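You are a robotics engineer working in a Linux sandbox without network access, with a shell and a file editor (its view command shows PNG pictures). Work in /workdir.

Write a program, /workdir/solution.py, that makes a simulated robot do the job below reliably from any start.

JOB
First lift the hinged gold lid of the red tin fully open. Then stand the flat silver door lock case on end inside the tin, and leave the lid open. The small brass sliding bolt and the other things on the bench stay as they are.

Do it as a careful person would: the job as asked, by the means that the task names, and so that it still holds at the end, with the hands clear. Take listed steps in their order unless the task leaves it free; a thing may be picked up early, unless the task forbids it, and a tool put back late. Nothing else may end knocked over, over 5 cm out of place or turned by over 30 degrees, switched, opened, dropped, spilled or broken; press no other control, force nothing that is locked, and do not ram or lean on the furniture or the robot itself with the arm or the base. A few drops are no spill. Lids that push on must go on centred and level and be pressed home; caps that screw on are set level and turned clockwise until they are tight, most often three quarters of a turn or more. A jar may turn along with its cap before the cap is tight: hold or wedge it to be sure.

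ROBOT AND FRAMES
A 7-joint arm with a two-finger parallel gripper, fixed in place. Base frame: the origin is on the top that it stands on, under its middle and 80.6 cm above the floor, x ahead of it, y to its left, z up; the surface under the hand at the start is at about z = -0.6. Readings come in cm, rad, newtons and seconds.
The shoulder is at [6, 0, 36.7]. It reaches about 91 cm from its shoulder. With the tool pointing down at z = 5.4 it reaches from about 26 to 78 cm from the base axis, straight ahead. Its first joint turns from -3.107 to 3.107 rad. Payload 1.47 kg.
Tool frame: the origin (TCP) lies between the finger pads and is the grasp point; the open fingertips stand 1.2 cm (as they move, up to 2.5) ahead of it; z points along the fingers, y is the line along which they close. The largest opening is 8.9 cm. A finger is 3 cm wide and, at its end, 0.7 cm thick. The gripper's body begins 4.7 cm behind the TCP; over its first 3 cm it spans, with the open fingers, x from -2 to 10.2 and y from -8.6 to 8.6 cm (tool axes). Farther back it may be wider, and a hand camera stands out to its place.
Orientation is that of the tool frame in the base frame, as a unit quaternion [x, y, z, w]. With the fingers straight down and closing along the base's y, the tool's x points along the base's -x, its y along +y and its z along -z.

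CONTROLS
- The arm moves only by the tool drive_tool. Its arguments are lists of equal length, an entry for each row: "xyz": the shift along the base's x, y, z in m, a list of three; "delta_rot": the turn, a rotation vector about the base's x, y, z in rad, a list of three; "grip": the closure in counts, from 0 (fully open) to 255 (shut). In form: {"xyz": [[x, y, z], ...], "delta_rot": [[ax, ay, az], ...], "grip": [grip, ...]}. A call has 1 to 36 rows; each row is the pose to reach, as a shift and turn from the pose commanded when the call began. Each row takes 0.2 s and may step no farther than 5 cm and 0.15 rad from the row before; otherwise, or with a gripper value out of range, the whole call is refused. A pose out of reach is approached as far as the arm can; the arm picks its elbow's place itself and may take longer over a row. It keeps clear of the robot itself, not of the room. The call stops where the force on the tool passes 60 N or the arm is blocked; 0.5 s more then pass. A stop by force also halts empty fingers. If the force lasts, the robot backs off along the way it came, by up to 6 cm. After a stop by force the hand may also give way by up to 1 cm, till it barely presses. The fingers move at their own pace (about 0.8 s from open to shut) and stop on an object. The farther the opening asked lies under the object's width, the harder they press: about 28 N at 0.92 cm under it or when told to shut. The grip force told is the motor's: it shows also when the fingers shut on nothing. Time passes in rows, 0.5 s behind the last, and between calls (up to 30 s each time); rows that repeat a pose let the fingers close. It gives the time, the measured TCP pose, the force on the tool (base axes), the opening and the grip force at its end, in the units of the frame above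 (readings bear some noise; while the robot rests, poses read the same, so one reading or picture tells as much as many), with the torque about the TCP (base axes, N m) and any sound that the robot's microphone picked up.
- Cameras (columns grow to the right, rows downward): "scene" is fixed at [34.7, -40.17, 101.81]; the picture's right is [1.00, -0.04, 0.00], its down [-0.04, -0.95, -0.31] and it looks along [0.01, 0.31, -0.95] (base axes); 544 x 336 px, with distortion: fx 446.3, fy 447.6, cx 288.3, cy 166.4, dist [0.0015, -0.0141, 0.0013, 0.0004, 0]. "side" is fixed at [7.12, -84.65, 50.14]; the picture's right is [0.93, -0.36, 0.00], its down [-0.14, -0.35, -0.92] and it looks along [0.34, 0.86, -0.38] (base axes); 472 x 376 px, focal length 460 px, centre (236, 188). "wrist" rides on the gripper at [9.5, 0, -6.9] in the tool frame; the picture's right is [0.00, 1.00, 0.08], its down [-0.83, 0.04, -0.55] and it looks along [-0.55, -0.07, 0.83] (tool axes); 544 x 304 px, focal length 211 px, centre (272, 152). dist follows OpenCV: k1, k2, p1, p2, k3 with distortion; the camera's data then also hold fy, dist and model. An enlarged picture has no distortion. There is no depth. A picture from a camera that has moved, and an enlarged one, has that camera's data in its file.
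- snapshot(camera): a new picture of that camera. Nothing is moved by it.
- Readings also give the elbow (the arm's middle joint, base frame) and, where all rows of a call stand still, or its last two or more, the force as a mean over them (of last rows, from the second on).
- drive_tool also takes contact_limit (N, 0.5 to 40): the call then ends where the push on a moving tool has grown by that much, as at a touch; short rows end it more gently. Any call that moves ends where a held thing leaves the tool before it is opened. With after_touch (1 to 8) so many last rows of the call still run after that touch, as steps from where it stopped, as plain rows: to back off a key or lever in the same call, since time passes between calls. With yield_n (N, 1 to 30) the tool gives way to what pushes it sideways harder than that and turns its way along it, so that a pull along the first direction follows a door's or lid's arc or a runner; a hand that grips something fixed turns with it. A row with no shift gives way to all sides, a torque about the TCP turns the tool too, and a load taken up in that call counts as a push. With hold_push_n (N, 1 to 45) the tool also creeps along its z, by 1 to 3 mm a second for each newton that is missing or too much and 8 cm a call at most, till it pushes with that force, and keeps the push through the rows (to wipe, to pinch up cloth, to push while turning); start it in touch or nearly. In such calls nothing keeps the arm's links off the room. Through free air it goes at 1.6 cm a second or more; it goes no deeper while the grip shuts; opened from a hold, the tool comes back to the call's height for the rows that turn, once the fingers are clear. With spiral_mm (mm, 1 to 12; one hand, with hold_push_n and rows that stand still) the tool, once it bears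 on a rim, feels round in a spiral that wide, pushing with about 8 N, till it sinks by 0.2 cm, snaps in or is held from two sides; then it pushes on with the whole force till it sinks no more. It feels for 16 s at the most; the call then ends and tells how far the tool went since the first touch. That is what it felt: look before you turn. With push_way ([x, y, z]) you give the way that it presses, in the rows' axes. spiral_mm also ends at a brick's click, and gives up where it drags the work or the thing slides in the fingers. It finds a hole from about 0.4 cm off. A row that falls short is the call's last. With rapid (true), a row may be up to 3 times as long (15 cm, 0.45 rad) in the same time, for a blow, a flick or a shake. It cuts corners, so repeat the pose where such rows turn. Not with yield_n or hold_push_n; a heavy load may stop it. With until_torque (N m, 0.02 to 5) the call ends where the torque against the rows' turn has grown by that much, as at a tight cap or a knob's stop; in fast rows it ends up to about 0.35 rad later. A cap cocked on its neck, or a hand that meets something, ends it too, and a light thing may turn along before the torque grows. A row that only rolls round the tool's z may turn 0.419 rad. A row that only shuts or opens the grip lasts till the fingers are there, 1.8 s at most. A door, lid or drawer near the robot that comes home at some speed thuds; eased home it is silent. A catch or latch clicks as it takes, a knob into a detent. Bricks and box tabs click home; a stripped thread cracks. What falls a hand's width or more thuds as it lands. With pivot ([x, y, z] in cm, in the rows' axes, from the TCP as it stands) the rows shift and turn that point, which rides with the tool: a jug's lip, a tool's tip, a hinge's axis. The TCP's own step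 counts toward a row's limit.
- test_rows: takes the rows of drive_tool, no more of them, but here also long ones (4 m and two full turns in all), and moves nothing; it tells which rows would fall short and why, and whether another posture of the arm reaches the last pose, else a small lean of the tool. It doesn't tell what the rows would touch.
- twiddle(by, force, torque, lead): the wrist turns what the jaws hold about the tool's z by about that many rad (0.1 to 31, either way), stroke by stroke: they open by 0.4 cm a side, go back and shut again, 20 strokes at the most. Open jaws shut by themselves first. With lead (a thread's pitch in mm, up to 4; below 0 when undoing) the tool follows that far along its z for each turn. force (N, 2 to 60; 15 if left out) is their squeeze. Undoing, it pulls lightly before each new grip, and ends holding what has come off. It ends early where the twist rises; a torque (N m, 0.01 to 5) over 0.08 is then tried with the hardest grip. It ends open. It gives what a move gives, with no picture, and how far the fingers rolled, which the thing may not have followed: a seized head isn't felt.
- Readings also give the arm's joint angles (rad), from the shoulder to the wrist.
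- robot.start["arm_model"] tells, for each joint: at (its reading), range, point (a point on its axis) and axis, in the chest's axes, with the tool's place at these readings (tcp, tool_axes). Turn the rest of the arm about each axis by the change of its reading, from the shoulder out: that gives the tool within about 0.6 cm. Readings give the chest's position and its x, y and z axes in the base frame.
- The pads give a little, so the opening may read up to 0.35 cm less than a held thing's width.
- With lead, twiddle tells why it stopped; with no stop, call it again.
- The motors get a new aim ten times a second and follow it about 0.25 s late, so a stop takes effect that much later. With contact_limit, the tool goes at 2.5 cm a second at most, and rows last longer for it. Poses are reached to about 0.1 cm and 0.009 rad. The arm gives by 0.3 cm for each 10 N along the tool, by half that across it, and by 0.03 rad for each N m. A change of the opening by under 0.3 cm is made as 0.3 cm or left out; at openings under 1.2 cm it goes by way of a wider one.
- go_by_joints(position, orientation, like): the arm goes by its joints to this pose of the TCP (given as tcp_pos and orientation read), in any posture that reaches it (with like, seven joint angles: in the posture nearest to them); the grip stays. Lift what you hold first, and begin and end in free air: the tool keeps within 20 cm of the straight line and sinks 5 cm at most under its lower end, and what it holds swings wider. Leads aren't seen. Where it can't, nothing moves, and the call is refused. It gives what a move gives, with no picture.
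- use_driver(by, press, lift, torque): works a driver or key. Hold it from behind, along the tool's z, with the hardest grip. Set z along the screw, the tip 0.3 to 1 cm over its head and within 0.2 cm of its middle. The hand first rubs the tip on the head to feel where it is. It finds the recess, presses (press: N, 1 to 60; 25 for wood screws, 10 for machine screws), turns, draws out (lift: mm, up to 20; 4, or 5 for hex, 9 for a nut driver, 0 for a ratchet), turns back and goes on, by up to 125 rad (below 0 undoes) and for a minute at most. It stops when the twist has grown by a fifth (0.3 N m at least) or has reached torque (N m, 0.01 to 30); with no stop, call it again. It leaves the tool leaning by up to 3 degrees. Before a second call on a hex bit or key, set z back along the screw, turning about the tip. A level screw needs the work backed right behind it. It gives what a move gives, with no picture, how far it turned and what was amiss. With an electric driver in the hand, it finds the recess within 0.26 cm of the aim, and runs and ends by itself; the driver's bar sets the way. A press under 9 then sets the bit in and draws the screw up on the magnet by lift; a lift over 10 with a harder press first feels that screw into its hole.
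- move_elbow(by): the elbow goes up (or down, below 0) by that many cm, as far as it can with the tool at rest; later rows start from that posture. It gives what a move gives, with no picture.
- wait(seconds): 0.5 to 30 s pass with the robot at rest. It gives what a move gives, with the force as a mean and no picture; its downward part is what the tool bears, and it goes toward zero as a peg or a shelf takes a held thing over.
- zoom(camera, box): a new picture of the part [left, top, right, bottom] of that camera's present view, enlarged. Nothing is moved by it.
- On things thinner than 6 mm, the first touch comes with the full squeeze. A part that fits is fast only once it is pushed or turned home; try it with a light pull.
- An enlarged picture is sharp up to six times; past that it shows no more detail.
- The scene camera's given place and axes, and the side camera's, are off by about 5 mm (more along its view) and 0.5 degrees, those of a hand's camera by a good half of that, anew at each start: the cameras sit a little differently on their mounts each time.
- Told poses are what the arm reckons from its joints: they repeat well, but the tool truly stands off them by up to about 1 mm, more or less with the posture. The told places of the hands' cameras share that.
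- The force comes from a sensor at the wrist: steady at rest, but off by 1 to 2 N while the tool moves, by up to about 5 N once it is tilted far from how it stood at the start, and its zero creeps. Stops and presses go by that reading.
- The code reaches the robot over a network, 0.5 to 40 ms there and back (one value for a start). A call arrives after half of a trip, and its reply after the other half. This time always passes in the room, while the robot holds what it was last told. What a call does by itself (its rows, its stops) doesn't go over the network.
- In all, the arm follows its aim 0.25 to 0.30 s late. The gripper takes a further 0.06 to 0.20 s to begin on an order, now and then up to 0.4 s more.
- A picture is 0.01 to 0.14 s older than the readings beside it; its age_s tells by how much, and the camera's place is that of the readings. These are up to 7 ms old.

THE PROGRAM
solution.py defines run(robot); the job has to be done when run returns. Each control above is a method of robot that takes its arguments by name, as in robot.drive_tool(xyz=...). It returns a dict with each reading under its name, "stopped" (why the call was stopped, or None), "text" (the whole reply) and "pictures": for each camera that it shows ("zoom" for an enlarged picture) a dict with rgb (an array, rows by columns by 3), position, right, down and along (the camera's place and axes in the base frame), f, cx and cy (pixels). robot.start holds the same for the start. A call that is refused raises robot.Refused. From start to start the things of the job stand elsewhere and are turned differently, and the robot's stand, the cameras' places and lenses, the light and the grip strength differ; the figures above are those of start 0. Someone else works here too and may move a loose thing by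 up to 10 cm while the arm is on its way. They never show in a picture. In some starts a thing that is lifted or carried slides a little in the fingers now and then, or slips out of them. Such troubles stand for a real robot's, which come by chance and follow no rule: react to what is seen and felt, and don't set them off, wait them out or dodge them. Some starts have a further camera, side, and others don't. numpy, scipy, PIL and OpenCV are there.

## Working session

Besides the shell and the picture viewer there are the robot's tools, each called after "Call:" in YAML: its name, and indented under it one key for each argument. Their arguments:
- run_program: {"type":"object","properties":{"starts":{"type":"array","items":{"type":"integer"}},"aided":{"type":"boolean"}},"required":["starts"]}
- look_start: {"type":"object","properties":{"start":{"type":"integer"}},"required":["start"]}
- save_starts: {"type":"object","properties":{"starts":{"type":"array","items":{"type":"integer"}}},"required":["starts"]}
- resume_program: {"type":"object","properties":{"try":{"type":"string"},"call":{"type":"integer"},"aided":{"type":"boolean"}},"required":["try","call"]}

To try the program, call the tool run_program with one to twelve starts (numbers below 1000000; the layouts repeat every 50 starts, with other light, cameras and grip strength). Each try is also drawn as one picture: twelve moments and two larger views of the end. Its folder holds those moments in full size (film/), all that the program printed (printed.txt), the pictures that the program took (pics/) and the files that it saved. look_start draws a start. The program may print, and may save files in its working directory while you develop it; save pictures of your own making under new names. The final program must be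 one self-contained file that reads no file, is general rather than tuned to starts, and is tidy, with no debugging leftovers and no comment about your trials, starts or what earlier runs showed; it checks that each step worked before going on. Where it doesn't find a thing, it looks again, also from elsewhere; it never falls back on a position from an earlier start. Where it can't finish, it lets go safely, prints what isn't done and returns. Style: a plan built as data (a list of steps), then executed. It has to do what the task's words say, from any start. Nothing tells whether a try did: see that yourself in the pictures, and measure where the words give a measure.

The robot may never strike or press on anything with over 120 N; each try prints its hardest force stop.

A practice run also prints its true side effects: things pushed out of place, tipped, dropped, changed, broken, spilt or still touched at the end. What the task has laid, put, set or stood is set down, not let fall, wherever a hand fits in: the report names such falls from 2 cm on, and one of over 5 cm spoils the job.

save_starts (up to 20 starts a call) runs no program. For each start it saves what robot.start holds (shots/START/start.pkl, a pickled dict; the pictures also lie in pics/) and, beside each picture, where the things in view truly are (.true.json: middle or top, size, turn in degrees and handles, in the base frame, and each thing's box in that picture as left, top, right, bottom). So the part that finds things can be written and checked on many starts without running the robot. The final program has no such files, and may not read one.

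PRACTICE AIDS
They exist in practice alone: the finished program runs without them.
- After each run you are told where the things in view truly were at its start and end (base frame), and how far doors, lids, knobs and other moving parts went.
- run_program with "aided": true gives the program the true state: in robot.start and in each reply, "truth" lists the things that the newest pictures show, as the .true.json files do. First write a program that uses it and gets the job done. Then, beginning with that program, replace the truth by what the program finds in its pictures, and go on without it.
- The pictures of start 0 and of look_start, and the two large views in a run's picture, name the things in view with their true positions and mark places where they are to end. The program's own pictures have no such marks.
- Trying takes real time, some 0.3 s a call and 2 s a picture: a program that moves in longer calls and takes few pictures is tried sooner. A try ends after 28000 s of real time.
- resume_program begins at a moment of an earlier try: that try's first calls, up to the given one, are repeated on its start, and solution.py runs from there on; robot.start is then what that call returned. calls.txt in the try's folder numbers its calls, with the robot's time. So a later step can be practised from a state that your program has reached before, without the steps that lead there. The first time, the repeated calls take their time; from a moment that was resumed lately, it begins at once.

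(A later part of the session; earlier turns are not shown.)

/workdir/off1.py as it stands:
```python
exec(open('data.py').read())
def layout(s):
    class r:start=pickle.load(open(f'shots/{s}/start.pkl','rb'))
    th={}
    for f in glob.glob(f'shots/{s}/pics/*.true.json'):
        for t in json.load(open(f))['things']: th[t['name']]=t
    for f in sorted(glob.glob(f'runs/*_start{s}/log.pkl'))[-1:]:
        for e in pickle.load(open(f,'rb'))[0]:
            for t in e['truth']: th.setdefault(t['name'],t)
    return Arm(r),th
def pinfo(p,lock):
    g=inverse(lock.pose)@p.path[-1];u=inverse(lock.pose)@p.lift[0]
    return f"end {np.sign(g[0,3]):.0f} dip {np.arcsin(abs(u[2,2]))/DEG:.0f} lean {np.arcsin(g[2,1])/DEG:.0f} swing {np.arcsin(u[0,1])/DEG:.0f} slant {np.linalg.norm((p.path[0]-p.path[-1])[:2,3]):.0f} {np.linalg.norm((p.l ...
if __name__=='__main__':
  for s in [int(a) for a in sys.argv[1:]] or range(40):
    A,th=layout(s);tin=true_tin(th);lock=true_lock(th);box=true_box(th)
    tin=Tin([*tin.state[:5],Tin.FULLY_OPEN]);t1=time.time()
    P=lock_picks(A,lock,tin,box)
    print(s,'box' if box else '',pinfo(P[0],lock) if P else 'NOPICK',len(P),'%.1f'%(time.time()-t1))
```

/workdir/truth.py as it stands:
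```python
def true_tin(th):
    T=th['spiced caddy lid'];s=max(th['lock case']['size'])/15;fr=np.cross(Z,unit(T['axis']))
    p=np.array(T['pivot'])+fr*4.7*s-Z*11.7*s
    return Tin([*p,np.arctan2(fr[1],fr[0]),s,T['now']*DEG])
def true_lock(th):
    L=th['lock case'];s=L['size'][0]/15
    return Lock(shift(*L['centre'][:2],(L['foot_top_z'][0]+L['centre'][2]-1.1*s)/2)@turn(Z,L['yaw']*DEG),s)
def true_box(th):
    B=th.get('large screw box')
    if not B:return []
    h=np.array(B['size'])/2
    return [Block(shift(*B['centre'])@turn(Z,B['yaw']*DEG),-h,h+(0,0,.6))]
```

```bash
cd /workdir && wc -l src/* && cat mk.sh && cat src/g_job.py
```

```text
  109 src/a_geometry.py
  286 src/b_arm.py
  164 src/c_view.py
  159 src/d_things.py
  123 src/e_find.py
  238 src/f_plans.py
  411 src/g_job.py
 1490 total
#!/bin/sh
# mk.sh [final]
if [ "$1" = final ]; then cat src/[a-g]_*.py > solution.py; else cat src/[a-g]_*.py truth.py dev_log.py > solution.py; fi
python -c "import solution"
# ---------------------------------------------------------------- looking

class Eyes:
    """Takes the pictures."""

    def __init__(self, arm):
        self.arm, self.robot = arm, arm.robot
        self.first = self.robot.start["pictures"]
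        self.offset = None

    @staticmethod
    def view(picture, pose, screens=()):
        return View(picture["rgb"], pose, picture["f"], (picture["cx"], picture["cy"]), screens)

    def calibrate(self):
        """Find by the open fingers how far the wrist camera sits from its told place."""
        pictures = [self.robot.snapshot(camera="wrist")["pictures"]["wrist"]]
        if abs(self.robot.start["finger_gap"] - self.arm.gap) < 0.1:
            pictures.append(self.first["wrist"])
        fit = fit_fingers([self.view(picture, self.arm.camera) for picture in pictures], self.arm.gap)
        if fit.share() < 0.25:
            raise Trouble("the fingers do not show clearly")
        self.offset = -fit.state

    def fixed(self):
        """Views of the fixed cameras, taken as enlargements because those have no distortion."""
        for name, first in self.first.items():
            if name != "wrist":
                picture = self.robot.zoom(camera=name, box=[0, 0, *first["rgb"].shape[1::-1]])["pictures"]["zoom"]
                yield self.view(picture, camera_pose(picture))

    def framing(self, points):
        """The box of the wrist picture that shows the points with a margin."""
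        first = self.first["wrist"]
        local = apply(inverse(self.arm.pose @ self.arm.camera), points)
        pixels = (first["cx"], first["cy"]) + first["f"] * local[:, :2] / np.maximum(local[:, 2:], 1)
        whole = np.array(first["rgb"].shape[1::-1])
        size = whole * np.clip(((np.ptp(pixels, axis=0) + 50) / whole).max(), 0.55, 1)
        corner = np.clip((pixels.min(0) + pixels.max(0) - size) / 2, 0, whole - size)
        return [int(round(value)) for value in (*corner, *corner + size)]

    def wrist(self, around=None, screens=(), load_hides=True):
        """A view of the wrist camera, enlarged around some points if they are given."""
        arm = self.arm
        arm.wait()
        if around is None:
            picture = self.robot.snapshot(camera="wrist")["pictures"]["wrist"]
        else:
            picture = self.robot.zoom(camera="wrist", box=self.framing(around))["pictures"]["zoom"]
        screens = [*screens, *Fingers(arm.pose, arm.gap).blocks()]
        if arm.load and load_hides:
            screens += Lock(arm.pose @ arm.load.pose, arm.load.scale).screens()
        return self.view(picture, shift(*arm.pose[:3, :3] @ self.offset) @ camera_pose(picture), screens)


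# ---------------------------------------------------------------- the job

# Places on the bench to look at in a search: bearing from the shoulder in degrees, and distance.
LOOKOUTS = [(-30, 58), (15, 62), (-75, 52), (-30, 38), (-15, 78), (60, 55), (-55, 75), (-115, 50)]


class Job:
    """What is known of the bench, and the actions of the plan."""

    def __init__(self, robot):
        self.arm = Arm(robot)
        self.eyes = Eyes(self.arm)
        self.bench = 0.0
        self.tin, self.tin_is_seen = None, False
        self.lock, self.lock_is_seen = None, False
        self.first_place = None
        self.way_out = None
        self.neighbours = []
        self.pick = None
        self.setbacks = 0

    def obstacles(self, tin=None):
        tin = tin or self.tin
        if tin is None:
            return [level(self.bench + 2.2 * Tin.HEIGHT)]
        return [*tin.blocks(), *self.neighbours, level(self.bench + (CLUTTER + 1 if self.arm.load else TALL))]

    def begin(self, options):
        """Travel to the start of the best option that the arm can follow. After setbacks others come first."""
        options = deque(islice(options, 12))
        options.rotate(-3 * max(self.setbacks - 1, 0))
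        for option in options:
            if self.arm.travel(option.joints, self.obstacles()) and self.arm.can_glide(option.path):
                return option
        raise Trouble("the hand finds no clear way there")

    def look_at(self, target, sights, tin=None):
        """Sights are (azimuth from the target's bearing, dip) in degrees, and distance."""
        bearing = self.arm.chain.bearing(target)
        sights = [(bearing + azimuth * DEG, dip * DEG, distance) for azimuth, dip, distance in sights]
        return self.arm.aim(target, sights, self.obstacles(tin))

    def go_to_lookout(self, bearing, distance):
        target = self.arm.chain.points[0] * (1, 1, 0) + apply(turn(Z, bearing * DEG), distance * X)
        sights = [(bearing * DEG, dip * DEG, 56) for dip in (55, 70, 85)]
        return self.arm.aim(target, sights, self.obstacles(), rolls=(-20, 20, 160, 180, 200))

    def far_views(self):
        """Views of the bench from one place after another."""
        for lookout in LOOKOUTS:
            if self.go_to_lookout(*lookout):
                yield self.eyes.wrist()
                yield from self.eyes.fixed()

    def calibrate(self):
        self.go_to_lookout(*LOOKOUTS[self.setbacks])
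        self.eyes.calibrate()

    # ---- the tin

    def tin_guesses(self):
        if self.tin:
            yield self.tin
        for view in self.far_views():
            yield from spot_tins(view, self.bench)[:1]

    def find_tin(self):
        for guess in self.tin_guesses():
            corners = np.vstack([block.corners() for block in guess.blocks()])
            middle, distance = (corners.min(0) + corners.max(0)) / 2, 21 + 0.75 * np.ptp(corners[:, 2])
            sides = [[(side * azimuth, dip, distance) for azimuth, dip in ((60, 45), (45, 45), (25, 45), (45, 65))] for side in (1, -1)]
            views = [self.eyes.wrist(corners, self.neighbours) for sights in sides if self.look_at(middle, sights, guess)]
            fit = fit_tin(views, guess.state, self.bench, self.tin) if len(views) >= (1 if self.tin else 2) else None
            if fit and fit.share() > 0.33:
                self.tin, self.tin_is_seen, self.bench = fit.thing, True, fit.state[2]
                return
        raise Trouble("it is nowhere to be seen")

    def tin_is_in_place(self):
        fit = Fit(Tin, self.tin.state, (0.2, 0.2, 0.1, 0.01, 0.003, 0.015), [self.eyes.wrist()]).refine(5)
        return fit.share() > 0.25 and np.linalg.norm((fit.state - self.tin.state)[:3]) < 0.6

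    def lid_is_open(self):
        """With the lock in the hand the lid cannot be swung, so then a little less will do for the while."""
        return self.tin is not None and self.tin.angle > Tin.FULLY_OPEN - (30 if self.arm.load else 3) * DEG

    def swing_lid(self):
        arm, tin = self.arm, self.tin
        self.put_back()
        arm.jaws(4.5)
        stroke = self.begin(lid_strokes(arm, tin, self.neighbours))
        near, grasp, *arc = stroke.path[1:]
        self.tin_is_seen = False
        arm.jaws(stroke.opening)
        try:
            for pose in (near, grasp):
                if arm.feel(pose, step=0.5) > 0.3 or not self.tin_is_in_place():
                    raise Trouble("the lid is not where it was")
            arm.jaws(0)
            if not max(stroke.width - 0.4, 0.15) < arm.gap < stroke.width + 0.5:
                raise Trouble("the fingers missed the lid")
            if arm.glide(arc, 1.5, 0.06):
                raise Trouble("the swing was stopped")
            arm.glide([tin.lid_pose(min(stroke.angle, Tin.FULLY_OPEN)) @ inverse(tin.lid_pose(stroke.angle)) @ arc[-1]])
        finally:
            arm.jaws(stroke.opening)
            away = arm.pose @ shift(0, 0, -4)
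            arm.glide([away, shift(0, 0, 6) @ away], 1.2)

    # ---- the lock on the bench

    def lock_guesses(self):
        if self.lock:
            yield np.append(self.lock.middle()[:2], self.bench)
        for view in self.far_views():
            yield from [fit.state[:3] for fit in spot_locks(view, self.bench)[:1] if fit.score() > 18]

    def lock_is_by_tin(self, distance):
        return self.lock is not None and np.linalg.norm(self.lock.middle()[:2] - self.tin.state[:2]) < distance

    def lock_stands_in_tin(self):
        return self.lock_is_seen and self.lock_is_by_tin(Tin.HALF) and abs(self.lock.pose[2, 0]) > np.cos(40 * DEG)

    def find_lock(self):
        lock = (self.pick and self.lock_is_by_tin(12) and self.seek_lock_in_tin()) or self.seek_lock_on_bench()
        if lock is None:
            raise Trouble("it is nowhere to be seen")
        if self.lock is None:
            self.first_place = lock.near_end()
        self.lock, self.lock_is_seen = lock, True

    def seek_lock_in_tin(self):
        tin, views = self.tin, []
        mouth = apply(tin.pose, Tin.HEIGHT * tin.scale * Z)
        for side in (1, -1, 0.3):
            sights = [(tin.state[3] + np.pi + side * azimuth * DEG, dip * DEG, 26)
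                      for azimuth, dip in ((35, 60), (70, 60), (50, 80), (100, 60), (130, 65), (160, 70))]
            if self.arm.aim(mouth, sights, self.obstacles()):
                views.append(self.eyes.wrist(ring(*mouth, 8, 8), tin.walls() + tin.lid()))
            if len(views) > 1:
                fit = fit_standing(views, tin, held_end(self.pick.load))
                if fit.share() > 0.33:
                    return fit.thing
        return None

    def seek_lock_on_bench(self):
        screens, bearing = self.tin.blocks(), self.arm.chain.bearing
        for guess in self.lock_guesses():
            if not self.look_at(guess, [(30, dip, 34) for dip in (80, 70, 60)] + [(0, 55, 42), (0, 80, 45)]):
                continue
            views = [self.eyes.wrist(ring(*guess, 14, 8), screens)]
            fits = spot_locks(views[0], self.bench)
            if not fits or fits[0].share() < 0.25:
                continue
            place = fits[0].thing.middle()
            side = np.sign(wrap(bearing(place) - bearing(self.tin.state)))
            if self.look_at(place, [(side * azimuth, 50, 36) for azimuth in (10, 30, 50, -20)]):
                views.append(self.eyes.wrist(ring(*place, 16, 8), screens))
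            flat = best_fit(Fit(fit.build, fit.state, (0.2, 0.2, 0.1, 0.02, 0.01), views) for fit in fits[:6])
            propped = fit_propped(views, Lock(flat.thing.pose, self.tin.scale))
            fit = propped if propped.score() > 1.15 * flat.score() else flat
            if fit.share() > 0.33:
                self.neighbours = find_carton(views, fit.thing, self.bench) or self.neighbours
                return fit.thing
        return None

    def lock_is_in_place(self):
        lock = self.lock
        build = partial(moved_lock, lock=lock, pivot=lock.pose)
        fit = Fit(build, np.zeros(6), (0.2, 0.2, 0.1, 0.003, 0.003, 0.015), [self.eyes.wrist()]).refine(5)
        return fit.share() > 0.3 and np.linalg.norm(fit.state[:3]) < 0.5

    def make_room(self):
        """Draw the lock a little over the bench: back to its first place if it was moved, else away from what hinders."""
        arm, spot = self.arm, self.lock.near_end()
        back = (self.first_place - spot) * (1, 1, 0)
        distance = np.linalg.norm(back)
        way = back * min(1, 4 / distance) if 1.5 < distance < 12 else 1.3 * unit(self.way_out * (1, 1, 0))
        self.way_out = None
        arm.jaws(0)
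        _, _, near, _, _, *away = self.begin(lock_drags(arm, spot, way, self.tin, self.neighbours)).path
        self.lock_is_seen = False
        if arm.feel(near, 0.5) < 0.3 and self.lock_is_in_place():
            arm.feel(shift(0, 0, -1.5) @ near, 0.15)
            pressed = shift(0, 0, -0.3) @ arm.pose
            arm.glide([pressed, shift(*way) @ pressed], 0.25)
        arm.glide([shift(0, 0, 2) @ arm.pose, *away], 1)

    def pick_lock(self):
        arm, lock = self.arm, self.lock
        picks = lock_picks(arm, lock, self.tin, self.neighbours)
        if not picks:
            ways = np.array(ring(0, 0, 0, 1, 12))
            spots = lock.near_end() + ways
            room = np.minimum(clearance(spots[:, None], 0, self.neighbours + self.tin.blocks()), 10)
            self.way_out = ways[np.argmax(room - 0.5 * np.linalg.norm(spots, axis=1))]
            raise Trouble("there is no room for the hand")
        arm.jaws(lock.width + LOOSE)
        self.pick = pick = self.begin(picks)
        self.lock_is_seen = False
        try:
            self.come_down(pick)
        except Trouble:
            arm.glide([pose for pose in pick.path[::-1] if pose[2, 3] > arm.pose[2, 3]] or pick.path[:1], 1.2)
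            raise
        arm.load, arm.load_swings = pick.load, False
        arm.glide(pick.lift[1:], 0.8)
        self.see_load()
        if arm.load_swings:
            arm.glide([shift(0, 0, 8) @ arm.pose], 0.8)
            self.let_swing()

    def let_swing(self):
        """A lock that hangs in line with the fingers may ask too much reach. It swings on if the hand is tilted."""
        arm = self.arm
        while arm.pose[2, 2] < -0.4 and not lock_settings(arm, arm.load, self.tin, self.neighbours):
            tilted = arm.pose @ turn(Y, 20 * DEG)
            if hand_clearance(tilted, arm.balls(), self.tin.blocks()) < 1 or arm.glide([tilted], swing=0.04):
                break
            self.see_load()

    def come_down(self, pick):
        """Go down a pick's path till the fingers touch the bench, make sure that the lock is there, and grip it."""
        arm, lock = self.arm, self.lock
        entry, seat = pick.path[-1], pick.lift[0]
        bench = shift(0, 0, -HOVER - 0.4) @ entry
        for goal, step, allowed in ((pick.path[-3], 0.5, 0.3), (pick.path[-2], 0.3, 0.3), (bench, 0.15, 0.75)):
            blocked = arm.feel(goal, step) > allowed
            if not self.lock_is_in_place():
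                raise Trouble("the lock case is not where it was")
            if blocked:
                along = lock.pose[:3, 0]
                self.way_out = np.cross(along, Z) * (arm.probe() @ along)
                raise Trouble("the hand came down on something")
        correction = shift(0, 0, arm.pose[2, 3] + HOVER - entry[2, 3])
        arm.glide([correction @ entry])
        if np.linalg.norm(difference(entry, seat)[1]) > DEG:
            arm.jaws(lock.width + SNUG)
            arm.feel(correction @ seat, limit=8)
        arm.jaws(0)
        if abs(arm.gap - lock.width) > 0.5:
            arm.jaws(lock.width + LOOSE)
            raise Trouble("the fingers missed the lock case")

    # ---- the lock in the hand

    def see_load(self):
        """Measure how the lock sits in the fingers. Tells by how much it has slipped since the last time."""
        arm = self.arm
        fit = fit_held(self.eyes.wrist(load_hides=False), arm.pose, self.pick.load)
        if self.load_is_lost() or fit.share() < 0.3:
            raise Trouble("the lock case does not sit in the fingers as it should")
        before, arm.load = arm.load, Lock(inverse(arm.pose) @ fit.thing.pose, arm.load.scale)
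        arm.load_swings |= abs(fit.state[4]) > 20 * DEG
        return np.linalg.norm(apply(arm.load.pose - before.pose, before.outline()), axis=1).max()

    def load_is_lost(self):
        return self.arm.load is not None and self.arm.gap < self.arm.load.width - 1

    def carry_lock(self):
        """Bring the lock over the tin, anew if it has slipped on the way. Gives the way to go on."""
        for _ in range(5):
            setting = self.begin(lock_settings(self.arm, self.arm.load, self.tin, self.neighbours))
            if self.see_load() < 0.5:
                return setting
            self.arm.load_swings = False
        raise Trouble("the lock case keeps slipping")

    def stand_lock(self):
        arm = self.arm
        if self.setbacks % 4 == 3:
            self.put_back()
            raise Trouble("the lock case needs a new grip")
        setting = self.carry_lock()
        above, seat = setting.path[[0, -1]]
        self.tin_is_seen = False
        try:
            if not self.tin_is_in_place() and not self.setbacks:
                raise Trouble("the tin is not where it was")
            if arm.feel(shift(0, 0, 1) @ seat, limit=3) > 0.3 + self.setbacks / 2 or not self.tin_is_in_place():
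                raise Trouble("the lock case did not go into the tin")
            arm.feel(shift(0, 0, 0 if setting.short else -0.6) @ seat, 0.08, limit=3)
            if self.load_is_lost():
                raise Trouble("the lock case slipped out")
        except Trouble:
            arm.glide([above], 0.8)
            raise
        self.let_go()
        over_rim, eased, *away = shift(0, 0, arm.pose[2, 3] - seat[2, 3]) @ setting.retreat
        arm.glide([over_rim], 0.3)
        arm.asked_gap += 1
        arm.glide([eased], 0.15)
        arm.glide(away, 1)

    def let_go(self):
        arm = self.arm
        arm.jaws(arm.gap + SNUG)
        self.lock, arm.load = Lock(arm.pose @ arm.load.pose, arm.load.scale), None

    def put_back(self):
        """Lay a held lock down where it was picked up. One that hangs down is laid over about its lower end."""
        arm, pick = self.arm, self.pick
        if arm.load is None:
            return
        ahead = unit(pick.lift[0, :3, 2] * (1, 1, 0))
        droops = np.linspace(np.clip(difference(arm.load.pose, pick.load.pose)[1] @ Y, 0, np.pi / 2), 0, 6)
        arc = [shift(*11.5 * arm.load.scale * ((1 - np.cos(droop)) * ahead + np.sin(droop) * Z)) for droop in droops]
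        path = [*arc[0] @ pick.lift[::-1], *arc @ pick.lift[0]]
        if arm.travel(arm.chain.solve(path[0][None], pick.joints[None], 10)[0][0], self.obstacles()):
            arm.glide(path, 0.4, contact_limit=10)
        arm.feel(shift(0, 0, self.bench - arm.pose[2, 3]) @ arm.pose, 0.15)
        self.let_go()
        arm.glide(shift(*difference(pick.lift[0], arm.pose)[0]) @ pick.lift, 0.5, contact_limit=10)

    def take_stock(self):
        """After a setback: is the lock still in the hand?"""
        self.arm.wait()
        if self.load_is_lost():
            self.lock = Lock(shift(*self.arm.pose[:2, 3], self.bench), self.lock.scale)
            self.arm.load, self.tin_is_seen = None, False


# ---------------------------------------------------------------- the plan

Step = namedtuple("Step", "name act is_done tries")

PLAN = [
    Step("check the wrist camera", Job.calibrate, lambda job: job.eyes.offset is not None, 4),
    Step("find the red tin", Job.find_tin, lambda job: job.tin_is_seen, 20),
    Step("find the lock case", Job.find_lock, lambda job: job.lock_is_seen or job.arm.load, 16),
    Step("open the lid fully", Job.swing_lid, Job.lid_is_open, 8),
    Step("make room beside the lock case", Job.make_room, lambda job: job.way_out is None, 8),
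    Step("pick up the lock case", Job.pick_lock, lambda job: job.arm.load or job.lock_stands_in_tin(), 12),
    Step("stand the lock case in the tin", Job.stand_lock, Job.lock_stands_in_tin, 10),
]


def run(robot):
    """Always works at the first step whose result does not hold, so what comes undone is done again."""
    job = Job(robot)
    tries, setbacks = Counter(), Counter()
    while step := next((step for step in PLAN if not step.is_done(job)), None):
        if tries[step] == step.tries:
            with suppress(Trouble, robot.Refused):
                job.put_back()
            print("Not done:", "; ".join(left.name for left in PLAN[PLAN.index(step):] if not left.is_done(job)))
            return
        tries[step] += 1
        job.setbacks = setbacks[step]
        try:
            step.act(job)
        except (Trouble, robot.Refused) as trouble:
            print(f"Could not {step.name}: {trouble}")
            setbacks[step] += 1
            job.take_stock()
    print("Done: the lid is open and the lock case stands in the tin.")
```

```bash
cd /workdir && cat src/a_geometry.py src/b_arm.py
```

```text
"""Open the hinged lid of the red tin, then stand the lock case on end inside it.

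Lengths are in cm and angles in rad. A pose is a 4 x 4 matrix in the base frame.
The things are found by fitting edge models to pictures of the wrist camera, and
every grasp is chosen among many by reach and by clearance.
"""
from collections import Counter, deque, namedtuple
from contextlib import suppress
from functools import partial
from itertools import islice, product

import cv2
import numpy as np
from scipy import ndimage
from scipy.spatial.transform import Rotation

X, Y, Z = np.eye(3)
DEG = np.pi / 180


class Trouble(Exception):
    """A step did not have the result that it should have."""


# ---------------------------------------------------------------- geometry

def unit(v):
    v = np.asarray(v, float)
    return v / np.maximum(np.linalg.norm(v, axis=-1, keepdims=True), 1e-9)


def wrap(angle):
    return (angle + np.pi) % (2 * np.pi) - np.pi


def shift(*xyz):
    pose = np.eye(4)
    pose[:3, 3] = xyz
    return pose


def turn(axis, angle=1.0):
    pose = np.eye(4)
    pose[:3, :3] = cv2.Rodrigues(np.asarray(axis, float) * angle)[0]
    return pose


def inverse(pose):
    return np.linalg.inv(pose)


def apply(pose, points):
    """Points of a pose's own frame, in the outer frame. Several poses may be stacked."""
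    points = np.asarray(points, float)
    origin = pose[..., :3, 3]
    return points @ np.swapaxes(pose[..., :3, :3], -1, -2) + (origin if points.ndim == 1 else origin[..., None, :])


def difference(a, b):
    """The shift and the rotation vector that lead from pose a to pose b."""
    rotation = b[..., :3, :3] @ np.swapaxes(a[..., :3, :3], -1, -2)
    return b[..., :3, 3] - a[..., :3, 3], Rotation.from_matrix(rotation).as_rotvec()


def between(poses, step, swing):
    """Poses along straight lines through the given ones, without the first."""
    path = []
    for a, b in zip(poses, poses[1:]):
        way, rotation = difference(a, b)
        count = int(max(np.linalg.norm(way) / step, np.linalg.norm(rotation) / swing)) + 1
        for part in np.arange(1, count + 1) / count:
            pose = turn(rotation, part) @ a
            pose[:3, 3] = a[:3, 3] + part * way
            path.append(pose)
    return path


class Block:
    """A box between two corners, which are given in the frame of a pose."""

    def __init__(self, pose, low, high):
        low, high = np.asarray(low, float), np.asarray(high, float)
        self.pose = pose @ shift(*(low + high) / 2)
        self.half = np.abs(high - low) / 2

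    def local(self, points):
        return (points - self.pose[:3, 3]) @ self.pose[:3, :3]

    def corners(self):
        return apply(self.pose, np.array(list(product((-1, 1), repeat=3))) * self.half)

    def distance(self, points):
        over = np.abs(self.local(points)) - self.half
        return np.linalg.norm(np.maximum(over, 0), axis=-1) + np.minimum(over.max(-1), 0)

    def hides(self, points, eye, grow=-0.04):
        """Which of the points this block hides from the eye."""
        start = self.local(points)
        way = self.local(eye) - start
        way[np.abs(way) < 1e-9] = 1e-9
        a, b = (-self.half - grow - start) / way, (self.half + grow - start) / way
        return np.maximum(np.minimum(a, b).max(-1), 0) < np.minimum(np.maximum(a, b).min(-1), 1)


def level(height):
    """Everything below a height."""
    return Block(np.eye(4), (-200, -200, -100), (200, 200, height))


# ---------------------------------------------------------------- the arm

OPEN_GAP = 8.87
STAND = [Block(np.eye(4), (-13, -13.5, 0), (15, 22, 10)), Block(np.eye(4), (-14, 12, 0), (-5, 22, 150))]
COLUMN = Block(np.eye(4), (-1, -7, 0), (13, 7, 43))


def jaw_counts(gap):
    return int(round(255 * np.clip(1 - gap / OPEN_GAP, 0, 1)))


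def jaw_link_angle(gap):
    return np.arccos((gap / 2 - 0.9) / 5.5)


def fingertip(gap):
    """How far the fingertips stand ahead of the TCP at this opening."""
    return 5.5 * np.sin(jaw_link_angle(gap)) - 3.0


def hand_balls(gap, camera):
    """The hand as balls (x, y, z, radius) in the tool frame."""
    tip, pad = fingertip(gap), gap / 2
    swing = jaw_link_angle(gap) - 0.43
    joint = np.array([pad + 1.1, tip - 4.6])
    knuckle = np.array([3.5 + 4.85 * np.cos(swing), -9.1 + 4.85 * np.sin(swing)])
    side = [(x, pad + 0.38, z, 0.4) for x in (-1.17, 1.17) for z in tip - np.linspace(0.33, 3.4, 7)]
    side += [(x, pad + 0.38, tip - 0.36, 0.4) for x in (-0.6, 0, 0.6)]
    side += [(x, pad + 0.9, z, 0.5) for x in (-0.4, 0.4) for z in tip - np.linspace(1.25, 3.7, 4)]
    side += [(x, *joint, 0.75) for x in (-0.75, 0, 0.75)]
    side += [(0, *point, 0.8) for point in np.linspace(joint, knuckle, 5)[1:]]
    side += [(0, *(knuckle + part * ((3.5, -9.1) - knuckle)), 0.8) for part in (0.2, 0.4)]
    side += [(0, 3.0, -6.6, 2.5), (0, 1.0, -6.6, 2.5), (0, 2.3, -9.5, 3.0), (0, 1.5, -12.5, 3.5),
             (0, 0.6, -15, 4.0), (0, 3.8, -17.5, 1.4), (-4.6, 0.6, -8.8, 1.5), (-4.6, 0.6, -10.9, 1.5)]
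    side = np.array(side)
    housing = apply(camera, (0, 0, -1.2))
    middle = [(0, 0, z, 4.3) for z in (-18, -21, -24)]
    middle += [(*housing, 2.1), (6.3, 0, -9.7, 1.2), (4.3, 0, -11, 1.2)]
    return np.vstack([side, side * (1, -1, 1, 1), middle])


def clearance(centres, radii, blocks):
    """The least distance between balls and blocks, for each set of balls."""
    return np.min([(block.distance(centres) - radii).min(-1) for block in blocks], axis=0)


def hand_clearance(poses, balls, blocks):
    return clearance(apply(np.asarray(poses), balls[:, :3]), balls[:, 3], blocks)


class Chain:
    """The arm's kinematics. Every method takes many postures at once."""

    def __init__(self, start):
        model = start["arm_model"]
        chest, axes = np.array(start["chest position"]), np.array(start["chest axes"])
        self.zero = np.array(model["at"])
        self.low, self.high = np.array(model["range"]).T
        self.high[5] = min(self.high[5], 2.4)  # beyond this the hand folds onto the forearm
        self.points = chest + np.array(model["point"]) @ axes
        self.axes = unit(np.array(model["axis"]) @ axes)
        self.tool = shift(*(chest + np.array(model["tcp"]) @ axes))
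        self.tool[:3, :3] = Rotation.from_matrix((np.array(model["tool_axes"]) @ axes).T).as_matrix()

    def bearing(self, point):
        way = np.asarray(point)[..., :2] - self.points[0, :2]
        return np.arctan2(way[..., 1], way[..., 0])

    def forward(self, joints):
        """The tool's pose, and a point and the axis of each joint."""
        rotation, origin = np.tile(np.eye(3), (len(joints), 1, 1)), np.zeros((len(joints), 3))
        points, axes = [], []
        for point, axis, angle in zip(self.points, self.axes, (joints - self.zero).T[..., None, None]):
            points.append(rotation @ point + origin)
            axes.append(rotation @ axis)
            skew = np.cross(np.eye(3), axis)
            rotation = rotation @ (np.eye(3) + np.sin(angle) * skew + (1 - np.cos(angle)) * skew @ skew)
            origin = points[-1] - rotation @ point
        motion = np.tile(np.eye(4), (len(joints), 1, 1))
        motion[:, :3, :3], motion[:, :3, 3] = rotation, origin
        return motion @ self.tool, np.stack(points, 1), np.stack(axes, 1)

    def linearised(self, joints):
        """The tool's pose and its Jacobian, in which 30 cm count like one rad."""
        pose, points, axes = self.forward(joints)
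        moves = np.cross(axes, pose[:, None, :3, 3] - points) / 30
        return pose, np.concatenate([moves, axes], -1).transpose(0, 2, 1)

    def solve(self, goals, joints, rounds, stiff_elbow=False):
        """Postures near the given ones for the goals, and which of them are usable."""
        freedom = np.array([1, 1, 0.15 if stiff_elbow else 1, 1, 1, 1, 1])
        for _ in range(rounds):
            pose, jacobian = self.linearised(joints)
            way, rotation = difference(pose, goals)
            error = np.hstack([way / 30, rotation])
            back = (jacobian * freedom ** 2).transpose(0, 2, 1)
            step = (back @ np.linalg.solve(jacobian @ back + 0.002 * np.eye(6), error[..., None]))[..., 0]
            joints = joints + step / np.maximum(np.abs(step).max(1, keepdims=True) / 0.4, 1)
        return joints, np.linalg.norm(error, axis=1) < 0.004

    def slack(self, joints):
        return np.minimum(joints - self.low, self.high - joints).min(-1)

    def strain(self, joints):
        """A cost that grows near the joints' ends and near singular postures."""
        agility = np.linalg.svd(self.linearised(joints)[1], compute_uv=False)[:, -1]
        return (0.15 / np.maximum(self.slack(joints), 0.01)) ** 2 + (0.15 / np.maximum(agility, 0.01)) ** 2

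    def postures(self, goals):
        """All kinds of posture with the elbow up that reach the goals: (goal's index, joints)."""
        goals = np.asarray(goals)
        kinds = np.array([(0, 0.3, swivel, 1.4, twist, bend, 0) for swivel in (0, -0.7, 0.7)
                          for twist, bend in ((0, 1.2), (1.6, 1.2), (-1.6, 1.2), (3.1, 1.0), (0, -0.8))])
        index = np.repeat(np.arange(len(goals)), len(kinds))
        seeds = np.tile(kinds, (len(goals), 1))
        seeds[:, 0] = self.bearing(apply(goals, (0, 0, -20)))[index]
        reached = self.forward(seeds)[0]
        across = np.einsum("nij,ni->nj", reached[:, :3, :3], goals[index, :3, 0])
        seeds[:, 6] = np.arctan2(across[:, 1], across[:, 0])
        joints, good = self.solve(goals[index], seeds, 25, stiff_elbow=True)
        joints = wrap(joints)
        good &= (self.slack(joints) > 0.1) & (np.abs(joints[:, 2]) < 1.2) & (joints[:, 3] < 2.7)
        keys = np.column_stack([index, np.round(joints / 0.3)])[good]
        first = np.unique(keys, axis=0, return_index=True)[1]
        return index[good][first], joints[good][first]

    def follow(self, joints, paths):
        """Follow one path of poses from each posture: the postures, and the worst strain so far."""
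        postures, strains = [], []
        for goals in np.swapaxes(paths, 0, 1):
            joints, good = self.solve(goals, joints, 5)
            postures.append(joints)
            strains.append(np.where(good & (self.slack(joints) > 0.05), self.strain(joints), np.inf))
        return np.stack(postures, 1), np.maximum.accumulate(np.stack(strains, 1), 1)

    def link_balls(self, joints):
        """The elbow, forearm and wrist as balls: their centres and radii."""
        _, points, axes = self.forward(joints)
        wrist, forearm, hinge = points[:, 5], axes[:, 4], axes[:, 5]
        centres = [points[:, 3], wrist + 4.5 * hinge, wrist - 4.5 * hinge]
        centres += [wrist - back * forearm for back in (7, 14, 21, 28)]
        return np.stack(centres, 1), np.array([7.5, 5.2, 5.2, 7, 5.5, 5.5, 6])


class Arm:
    """Moves the robot and keeps its latest readings. Its load is the held lock, posed in the tool frame."""

    def __init__(self, robot):
        self.robot = robot
        self.chain = Chain(robot.start)
        self.asked_gap = OPEN_GAP
        self.load, self.load_swings = None, False
        self.read(robot.start)
        self.camera = inverse(self.pose) @ camera_pose(robot.start["pictures"]["wrist"])

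    def read(self, reply):
        self.pose = shift(*reply["tcp_pos"])
        self.pose[:3, :3] = Rotation.from_quat(reply["orientation"]).as_matrix()
        self.joints = np.array(reply["joint angles"])
        self.gap = reply["finger_gap"]
        self.force = np.array(reply.get("mean force", reply["contact_force"]))
        self.torque = np.array(reply["ft_torque"])
        return reply["stopped"]

    def wait(self, seconds=0.5):
        self.read(self.robot.wait(seconds=seconds))

    def rows(self, poses):
        ways, rotations = difference(self.pose, np.array(poses))
        return dict(xyz=(ways / 100).tolist(), delta_rot=rotations.tolist(),
                    grip=[jaw_counts(self.asked_gap)] * len(poses))

    def glide(self, poses, step=2.0, swing=0.08, **options):
        """Move along straight lines through the poses. Tells why it stopped early, if it did."""
        path = between([self.pose, *poses], step, swing)
        for first in range(0, len(path), 36):
            stopped = self.read(self.robot.drive_tool(**self.rows(path[first:first + 36]), **options))
            if stopped:
                return stopped
        return None

    def feel(self, goal, step=0.3, limit=4):
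        """Creep towards the goal till a touch stops the hand twice at one place. Gives the distance left."""
        left = np.inf
        for _ in range(5):
            stopped = self.glide([goal], step, 0.03, contact_limit=limit)
            before, left = left, np.linalg.norm(difference(self.pose, goal)[0])
            if not stopped or before - left < 0.2:
                break
        return left

    def probe(self):
        """Press lightly on what the hand touches. Gives the torque that this causes."""
        before = self.torque
        self.glide([shift(0, 0, -0.2) @ self.pose] * 2)
        return self.torque - before

    def can_glide(self, poses):
        return "row" not in str(self.robot.test_rows(**self.rows(poses)).get("would fall short"))

    def jaws(self, gap):
        self.asked_gap = gap
        self.read(self.robot.drive_tool(**self.rows([self.pose] * 2)))

    def balls(self, gap=None, load=None):
        """The hand as balls in the tool frame, with its load. A loose load counts in every attitude."""
        balls, load = hand_balls(self.gap if gap is None else gap, self.camera), load or self.load
        if load is None:
            return balls
        droops = np.arange(-75, 76, 25) * DEG if self.load_swings and gap is None else [0]
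        points = np.vstack([apply(turn(Y, droop) @ load.pose, load.outline()) for droop in droops])
        return np.vstack([balls, np.column_stack([points, np.zeros(len(points))])])

    def room(self, joints, blocks, balls):
        """The clearance of the hand's balls and of the links in each posture."""
        postures = joints.reshape(-1, 7)
        hand = apply(self.chain.forward(postures)[0], balls[:, :3])
        centres, radii = self.chain.link_balls(postures)
        rooms = [clearance(hand, balls[:, 3], [*blocks, *STAND, COLUMN]), clearance(centres, radii, blocks + STAND),
                 clearance(centres[:, 1:], radii[1:], [COLUMN])]
        return np.min(rooms, axis=0).reshape(joints.shape[:-1])

    def detours(self, goal):
        """Lists of postures to pass on the way to the goal, the most direct first. A load keeps over the straight line."""
        ends = np.array([self.joints, goal])
        steps = np.linspace(*ends, 5)
        poses = self.chain.forward(steps)[0]
        line = np.linspace(poses[0, :3, 3], poses[-1, :3, 3], 5)
        for extra in (0, 4, 8, 13) if self.load and np.ptp(ends, axis=0).max() > 0.5 else ():
            poses[:, :3, 3] = line + extra * Z
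            joints, good = self.chain.solve(poses[1:-1], steps[1:-1], 12, stiff_elbow=True)
            if good.all() and self.chain.slack(joints).min() > 0.1 and np.abs(joints - steps[1:-1]).max() < 1:
                yield list(joints)
        raised, high = ends.copy(), ends.copy()
        raised[:, 1] = np.maximum(ends[:, 1] - 0.45, -0.5)
        high[:, 1:4] = (-0.2, 0, 1.7)
        yield from ([], [raised.mean(0)], list(raised), [high.mean(0)], list(high), [raised[0], *high, raised[1]])

    def routes(self, goal, blocks):
        """Lists of postures that lead clear of the blocks to the goal posture."""
        balls = self.balls()
        at_ends = [self.room(np.array([self.joints, goal]), [block], balls).min() for block in blocks]
        needed = [min(2.5, room - np.clip(room / 3, 0.15, 0.5)) for room in at_ends]
        for stops in self.detours(goal):
            corners = [self.joints, *stops, goal]
            legs = list(zip(corners, corners[1:]))
            dense = np.vstack([np.linspace(a, b, 20) for a, b in legs])
            if all(self.room(dense, [block], balls).min() > least for block, least in zip(blocks, needed)):
                yield np.vstack([np.linspace(a, b, int(np.abs(b - a).max() / 1.6) + 2)[1:] for a, b in legs])

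    def travel(self, goal, blocks):
        """Go by the joints to the goal posture, if there is a way."""
        for route in self.routes(goal, blocks):
            for joints, pose in zip(route, self.chain.forward(route)[0]):
                try:
                    stopped = self.read(self.robot.go_by_joints(
                        position=pose[:3, 3].tolist(), like=joints.tolist(),
                        orientation=Rotation.from_matrix(pose[:3, :3]).as_quat().tolist()))
                except self.robot.Refused:
                    break
                if stopped:
                    raise Trouble(f"the arm stopped on its way ({stopped})")
            else:
                return True
        return False

    def aim(self, target, sights, blocks, rolls=range(0, 360, 45)):
        """Point the wrist camera at the target, past the load. Sights are (azimuth, dip, distance), the best first."""
        goals, costs = [], []
        for (rank, (azimuth, dip, distance)), roll, aside in product(enumerate(sights), rolls, (-0.6, 0.6) if self.load else (0,)):
            eye = shift(*target) @ turn(Z, azimuth) @ turn(Y, np.pi / 2 + dip) @ shift(0, 0, -distance)
            goals.append(eye @ turn(Z, (90 + roll) * DEG) @ turn(X, -0.15) @ turn(Y, aside) @ inverse(self.camera))
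            costs.append(3.0 * rank)
        index, joints = self.chain.postures(goals)
        if len(index):
            cost = np.array(costs)[index] + self.chain.strain(joints) + np.abs(joints[:, 2])
            cost += 0.6 * np.linalg.norm(joints - self.joints, axis=1)
            cost[self.room(joints, blocks, self.balls(None if self.load else OPEN_GAP)) < 2] = np.inf
            for best in np.argsort(cost)[:6]:
                if np.isfinite(cost[best]) and self.travel(joints[best], blocks):
                    if not self.load and self.asked_gap < OPEN_GAP:
                        self.jaws(OPEN_GAP)
                    return True
        return False
```

```bash
cd /workdir && cat src/f_plans.py; grep -n -i "swing_lid\|stop#\|Could not" runs/015_start13/dev.txt | head -20; python off4.py moves | tail -12
```

```text
# ---------------------------------------------------------------- choosing grasps

CLUTTER = 5.0           # how high small things on the bench may reach
TALL = 16.0             # how high things may reach that were not looked at
OVERSWING = 3 * DEG     # the lid is swung this far past its stop
CANTS = np.array([2, 4.5, 7]) * DEG
PAD_HALF = 1.5
HOVER = 0.2             # how high over the bench the fingers shut
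LOOSE, SNUG = 1.0, 0.5  # how much wider than the lock the jaws stand on their way, and just before they shut

# Each of these begins in a posture, from which the tool follows a path of poses.
Stroke = namedtuple("Stroke", "cost joints path width opening angle")
Pick = namedtuple("Pick", "cost joints path lift load")
Drag = namedtuple("Drag", "cost joints path")
Setting = namedtuple("Setting", "cost joints path short retreat")


def with_postures(arm, drafts, paths, blocks, balls):
    """Each draft with each posture from which the arm can follow its path clear of the blocks, the best first."""
    if not drafts:
        return []
    paths = np.array(paths)
    index, joints = arm.chain.postures(paths[:, 0])
    if not len(index):
        return []
    postures, strain = arm.chain.follow(joints, paths[index])
    room = arm.room(postures, blocks, balls).min(1)
    costs = np.array([draft.cost for draft in drafts])[index] + strain[:, -1] + 0.7 * np.abs(joints[:, 2])
    costs += np.where(room > 0.4, 1.5 / np.maximum(room, 0.4), np.inf)
    order = np.argsort(costs + 0.2 * np.linalg.norm(joints - arm.joints, axis=1))
    return [drafts[index[best]]._replace(cost=costs[best], joints=joints[best]) for best in order if np.isfinite(costs[best])]


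def pad_grip(facing, slant, point, gap):
    """The tool's pose with the pads' foremost corner at the point.

    The fingers point along the z of `facing`, turned by the slant about its y.
    Where an edge of the pads lies nearly square to that z, they slide along it, to cover the point well.
    """
    side, lean = (1 if slant >= 0 else -1), abs(slant)
    if lean < np.pi / 4:
        slide = -min(PAD_HALF, 0.12 / max(np.tan(lean), 1e-6))
    else:
        slide = min(1.2, 0.12 * abs(np.tan(lean)))
    return (shift(*point) @ facing @ shift(side * slide, 0, 0) @ turn(Y, slant)
            @ shift(side * PAD_HALF, 0, -fingertip(gap)))


def lid_grips(tin):
    """Ways to hold the lid, in its own frame: (tool pose, width held, opening, cost)."""
    (_, _, under), (edge, side, top) = Tin.LID * tin.scale
    tab_low, tab_high = Tin.TAB * tin.scale
    tab_width, tab_thickness = (tab_high - tab_low)[1:]
    tab_root = (edge + 0.22, 0, (tab_low[2] + tab_high[2]) / 2)
    by_sides = turn(Y, -np.pi / 2)
    by_faces = by_sides @ turn(Z, np.pi / 2)
    grips = []
    for slant in np.arange(-90, 91, 15) * DEG:
        corner_on = abs(np.sin(2 * slant))
        grips.append((pad_grip(by_sides, slant, tab_root, tab_width), tab_width, tab_width + 1.6, 1.0 + 0.5 * corner_on))
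        grips.append((pad_grip(by_faces, slant, tab_root, tab_thickness), tab_thickness, 1.9, 0.5 + 0.5 * corner_on + slant ** 4))
    for slant in np.arange(-120, 121, 30) * DEG:
        spot = (edge - 1.6, -np.sign(slant) * (side - 1.6), (under + top) / 2)
        pose = shift(*spot) @ turn(Z, -slant) @ by_faces @ shift(0, 0, -fingertip(top - under))
        grips.append((pose, top - under, 2.0, 0.0))
    return [(pose @ turn(Z, flip), *rest) for pose, *rest in grips for flip in (0, np.pi)]


def lid_strokes(arm, tin, others):
    """Strokes that swing the lid farther open, the best first. A path has two poses of approach, then the arc."""
    grips = lid_grips(tin)
    last = Tin.FULLY_OPEN + OVERSWING
    angles = np.linspace(tin.angle, last, max(int((last - tin.angle) / (6 * DEG)), 0) + 2)
    lid_poses = np.array([tin.lid_pose(angle) for angle in angles])
    back = shift(0, 0, -4)
    paths, tight = [], []
    for pose, width, opening, _ in grips:
        arc = lid_poses @ pose
        paths.append([shift(0, 0, 7) @ arc[0] @ back, arc[0] @ back, *arc])
        swept = np.concatenate([between(paths[-1][:3], 1, 1), arc])
        room = np.min([hand_clearance(swept, arm.balls(gap), [tin.body()]) for gap in (width, opening)], axis=0)
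        tight.append(np.minimum.accumulate(room)[-len(arc):])
    paths, tight = np.array(paths), np.array(tight)
    usable = np.flatnonzero(tight[:, 1] > 0.05)
    index, joints = arm.chain.postures(paths[usable, 0])
    index = usable[index]
    if not len(index):
        return
    postures, strain = arm.chain.follow(joints, paths[index])
    balls = arm.balls(4.5)
    room = np.minimum(arm.room(postures, others + [level(tin.state[2] + CLUTTER)], balls),
                      arm.room(postures, [tin.body()], balls[balls[:, 3] > 1]) + 1)
    room = np.minimum.accumulate(room, 1)
    cost = (strain + np.where(room > 1, 3 / np.maximum(room, 1), np.inf))[:, 2:]
    can_leave = arm.chain.solve((paths[index, 2:] @ back).reshape(-1, 4, 4), postures[:, 2:].reshape(-1, 7), 6)[1]
    cost[~can_leave.reshape(cost.shape) | (tight[index] < 0.05)] = np.inf
    cost += (np.array([grip[3] for grip in grips])[index] + 0.7 * np.abs(joints[:, 2]))[:, None]
    cost += np.where(angles < last, 3 + 2.5 * np.abs(last - 35 * DEG - angles), 0)
    cost[:, (angles < tin.angle + 20 * DEG) & (angles < last)] = np.inf
    for best in np.argsort(cost.min(1)):
        end = np.argmin(cost[best])
        if np.isinf(cost[best, end]):
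            return
        path, (_, width, opening, _) = paths[index[best]], grips[index[best]]
        yield Stroke(cost[best, end], joints[best], path[:end + 3], width, opening, angles[end])


def dipping(dip, gap):
    """The tool's pose that points along x and downwards, with the pads' lowest corners at the origin."""
    return turn(Y, np.pi / 2 + dip) @ turn(Z, np.pi) @ shift(PAD_HALF, 0, -fingertip(gap))


def lock_grip(lock, end, dip):
    """The tool's pose, in the frame of the lock's underside, that holds it across its width near one end.

    The fingers dip towards its middle. They sit so near the end that only their thin tips enter the tin.
    """
    corner = min(3.3 + 2.3 * np.sin(dip) - 0.8 * np.cos(dip), Lock.BODY[1, 0] * lock.scale - 0.4)
    return turn(Z, np.pi if end > 0 else 0) @ shift(-corner, 0, HOVER) @ dipping(dip, lock.width)


def best_rise(options, balls, tin, neighbours):
    """Of some (cost, pose), the one that can best be left upwards, straight or slanting: (cost, path)."""
    heights = np.array([0, 2, 4, 7, 10, 13])
    slants = [(0, 0, 0), *ring(0, 0, 0, 0.4, 6)[1:]]
    rises = np.array([[shift(*np.multiply(slant, max(height - 2, 0)) + height * Z) for height in heights] for slant in slants])
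    paths = rises @ np.array([pose for _, pose in options])[:, None, None]
    costs = np.array([cost for cost, _ in options])[:, None] + np.linalg.norm(slants, axis=1)
    for blocks, wanted, least in ((tin.blocks(), 1.2, 0.2), (neighbours, 0.45, -0.3)):
        room = hand_clearance(paths, balls, blocks + STAND)
        costs += 4 * np.maximum(wanted + 0.08 * heights - room, 0).max(-1)
        costs[room.min(-1) < least] = np.inf
    return costs.min(), paths.reshape(-1, len(heights), 4, 4)[np.argmin(costs)]


def lock_picks(arm, lock, tin, neighbours):
    """Ways to pick up the lying lock from which it can be stood in the tin, the best first.

    Where a neighbour leaves no room for the knuckles, the hand comes down leaning away from it,
    and then swings the lock's end aside on the bench while it straightens up.
    """
    opening, frame = lock.width + LOOSE, lock.underside()
    open_hand, shut_hand = (balls[balls[:, 3] > 0.45] for balls in (arm.balls(opening), arm.balls(lock.width + SNUG)))
    drafts = []
    for end, dip in product((-1, 1), np.array([45, 40, 50, 55, 60, 68]) * DEG):
        grip = lock_grip(lock, end, dip)
        if not len(arm.chain.postures([frame @ grip])[0]):
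            continue
        spot = apply(grip, (-PAD_HALF, 0, fingertip(lock.width)))
        pivot, deeper = shift(-end * 2.8, 0, 0), shift(0, 0, fingertip(lock.width) - fingertip(opening))
        entries, seats = [], []
        for lean in np.arange(-14, 15, 2) * DEG:
            foot = shift(*spot) @ shift(0, np.sign(lean) * (opening / 2 + 0.5), 0)
            entries.append((8 * abs(lean), frame @ shift(0, -lean, 0) @ foot @ turn(X, -lean) @ inverse(foot) @ grip @ deeper))
            seats.append((8 * abs(lean), frame @ pivot @ turn(Z, lean) @ inverse(pivot) @ grip))
        held = Lock(inverse(frame @ grip) @ lock.pose, lock.scale)
        corners = np.vstack([block.corners() for block in held.screens()])
        laden = np.vstack([shut_hand, np.column_stack([corners, np.full(len(corners), -0.8)])])
        (down_cost, down), (up_cost, up) = best_rise(entries, open_hand, tin, neighbours), best_rise(seats, laden, tin, neighbours)
        if np.isfinite(down_cost + up_cost) and (settings := lock_settings(arm, held, tin, neighbours)):
            drafts.append(Pick(2 * abs(dip - 45 * DEG) + down_cost + up_cost + settings[0].cost, None, down[::-1], up, held))
    blocks = [*neighbours, *tin.blocks(), level(tin.state[2] + CLUTTER)]
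    return with_postures(arm, drafts, [[*draft.path, *draft.lift] for draft in drafts], blocks, open_hand[open_hand[:, 3] > 3.9])


def lock_drags(arm, spot, way, tin, neighbours):
    """Ways to press the shut fingers on a spot of the lock and draw it along, the best first."""
    balls, drafts = arm.balls(0), []
    moves = np.array([shift(*move) for move in (10 * Z, 5 * Z, Z, 0 * Z, way, way + 5 * Z, way + 10 * Z)])
    for heading, dip in product(np.arange(0, 360, 20) * DEG, np.array([40, 55, 70]) * DEG):
        path = moves @ shift(*spot) @ turn(Z, heading) @ dipping(dip, 0)
        room = hand_clearance(path, balls, neighbours + tin.blocks()).min()
        if room > 0.3:
            drafts.append(Drag(3 / room, None, path))
    blocks = [*neighbours, *tin.blocks(), level(tin.state[2] + CLUTTER)]
    return with_postures(arm, drafts, [draft.path for draft in drafts], blocks, balls[balls[:, 3] > 3.9])


def held_end(held):
    """Which end of a lock, posed in the tool frame, is in the fingers."""
    return -np.sign(held.pose[:3, 3] @ held.pose[:3, 0])


def hanging_tool(held, cant):
    """The tool's pose that holds the lock on end over the origin, its top canted towards its faceplate's side, which is y."""
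    hanging = turn(X, -cant) @ turn(Y, -held_end(held) * np.pi / 2)
    tool = hanging @ inverse(held.pose)
    pads = apply(tool, (PAD_HALF, 0, fingertip(held.width)))
    return shift(-apply(hanging, Z)[0], -pads[1], -apply(hanging, held.outline())[:, 2].min()) @ tool


def way_to_wall(locks, tin):
    """For poses of the lock in the tin's frame: the way from its back edge to the wall behind it, at the rim."""
    back = unit(-locks[:, :3, 1] * (1, 1, 0))
    edge = apply(locks, np.array([(0, Lock.BODY[0, 1], z) for z in Lock.BODY[:, 2]]) * tin.scale)
    edge += locks[:, None, :3, 0] * (Tin.HEIGHT * tin.scale - edge[..., 2:]) / locks[:, None, 2:3, 0]
    heading = back[:, None, :2] + 1e-9
    distances = (np.sign(heading) * (Tin.HALF - Tin.WALL) * tin.scale - edge[..., :2]) / heading
    return back * distances.min((1, 2))[:, None]


def lock_settings(arm, held, tin, others):
    """Ways to stand the held lock in the tin, the best first.

    The lock stands on the tip of its faceplate and needs a wall behind its back. So it goes in canted, its foot
    near that wall, and on their retreat the opened fingers rise over the rim and ease it upright against the wall.
    Square to the walls, its latch keeps it from sliding far over.
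    Where the fingers would jam in the tin's mouth, the path ends a little short of the floor.
    """
    nudges = np.array(list(product(np.linspace(-2, 2, 9), (-0.45, -0.3, -0.15, 0, 0.15), (0, 0.35, 0.7, 1.3))))
    floor = shift(0, 0, Tin.WALL * tin.scale)
    tools = np.concatenate([np.array([floor @ shift(*nudge) for nudge in nudges]) @ hanging_tool(held, cant) for cant in CANTS])
    cants, nudges = np.repeat(CANTS, len(nudges)), np.tile(nudges, (len(CANTS), 1))
    balls, opened = arm.balls(held.width + SNUG, held), hand_balls(held.width + 1.5, arm.camera)
    balls[:, 3] = np.maximum(balls[:, 3], 0.4)
    walls, lid = tin.walls(), tin.lid()
    rises = np.array([shift(0, 0, height) for height in (Tin.HEIGHT * tin.scale + 2.5, 10, 7, 4, 2, 0)])
    drafts = []
    for side, skew in product(range(0, 360, 90), (0, -8, 8, -16, 16, -32, 32)):
        local = turn(Z, (side + skew) * DEG) @ tools
        ways = way_to_wall(local @ held.pose, tin)
        leans = np.linalg.norm(ways, axis=1) / (Tin.HEIGHT * tin.scale) - cants
        poses = tin.pose @ local
        room = np.minimum(hand_clearance(poses, balls, walls), hand_clearance(poses, balls, lid[:1]) - 0.2)
        cost = np.where(room > 0.1, 6 * np.maximum(0.5 - room, 0), np.inf) + np.abs(nudges) @ (0.3, 0, 5) + 8 * np.abs(leans)
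        best = np.argmin(cost)
        if np.isinf(cost[best]) or hand_clearance(rises @ poses[best], balls, lid).min() < 0.3:
            continue
        lowest = (apply(local[best], opened[:, :3])[:, 2] - opened[:, 3])[opened[:, 3] < 0.45].min()
        rise, way = max(Tin.HEIGHT * tin.scale - lowest, 0), 1.15 * tin.pose[:3, :3] @ ways[best]
        retreats = np.array([[shift(0, 0, rise), *shift(*part * way + rise * Z) @ rises[::-1]] for part in (1, 0.7, 0.4, 0)]) @ poses[best]
        shortened = np.argmax(np.append(hand_clearance(retreats[:-1], opened, lid).min(1) > 0.25, True))
        drafts.append(Setting(cost[best] + 0.7 * shortened + (skew / 13) ** 2, None, rises @ poses[best],
                              nudges[best, 2], retreats[shortened]))
    blocks = [*others, *tin.blocks(), level(tin.state[2] + CLUTTER - 1)]
    return with_postures(arm, drafts, [[*draft.path, *draft.retreat[:4]] for draft in drafts], blocks, balls[balls[:, 3] > 1])


9:swing_lid #28 48s
14:  stop#43 drive_tool in row 20: the held thing left the tool; the commanded pose is now the measured on [29.49, -35.75, 22.58] [0.2, 0.0, -0.4] [-0.01, 0.04, 0.0]
15:>> Could not open the lid fully: the swing was stopped
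18:swing_lid #55 92s
29:  stop#86 drive_tool in row 10: TOUCH [65.7, -14.11, 3.77] [0.7, 0.2, -0.1] [-0.02, 0.07, 0.0]
30:  stop#87 drive_tool in row 3: TOUCH [65.68, -14.07, 3.77] [-0.1, 0.4, 0.6] [-0.02, 0.05, 0.0]
50:  stop#131 drive_tool in row 13: TOUCH [27.87, -36.05, 12.98] [0.3, 0.3, -3.2] [-0.06, 0.1, -0.03]
51:  stop#132 drive_tool in row 3: TOUCH [27.88, -36.06, 12.98] [0.2, 0.4, -2.9] [-0.06, 0.13, -0.03]
008_start10 [2.97 1.01 0.  ] 2.0
009_start27 [ 7.77 -0.96  0.  ] 4.0
009_start3 [-6.22  0.52  0.  ] -1.0
009_start37 [-6.64  1.73  0.  ] -5.0
012_start1 [ 3.99 -1.35  0.  ] 2.0
012_start6 [-2.82 -1.03  0.  ] -1.0
015_start0 [ 3.57 -1.43  0.  ] 0.0
015_start0 [8.11 2.26 0.  ] 3.0
015_start13 [ 3.63 -1.2   0.  ] 2.0
```

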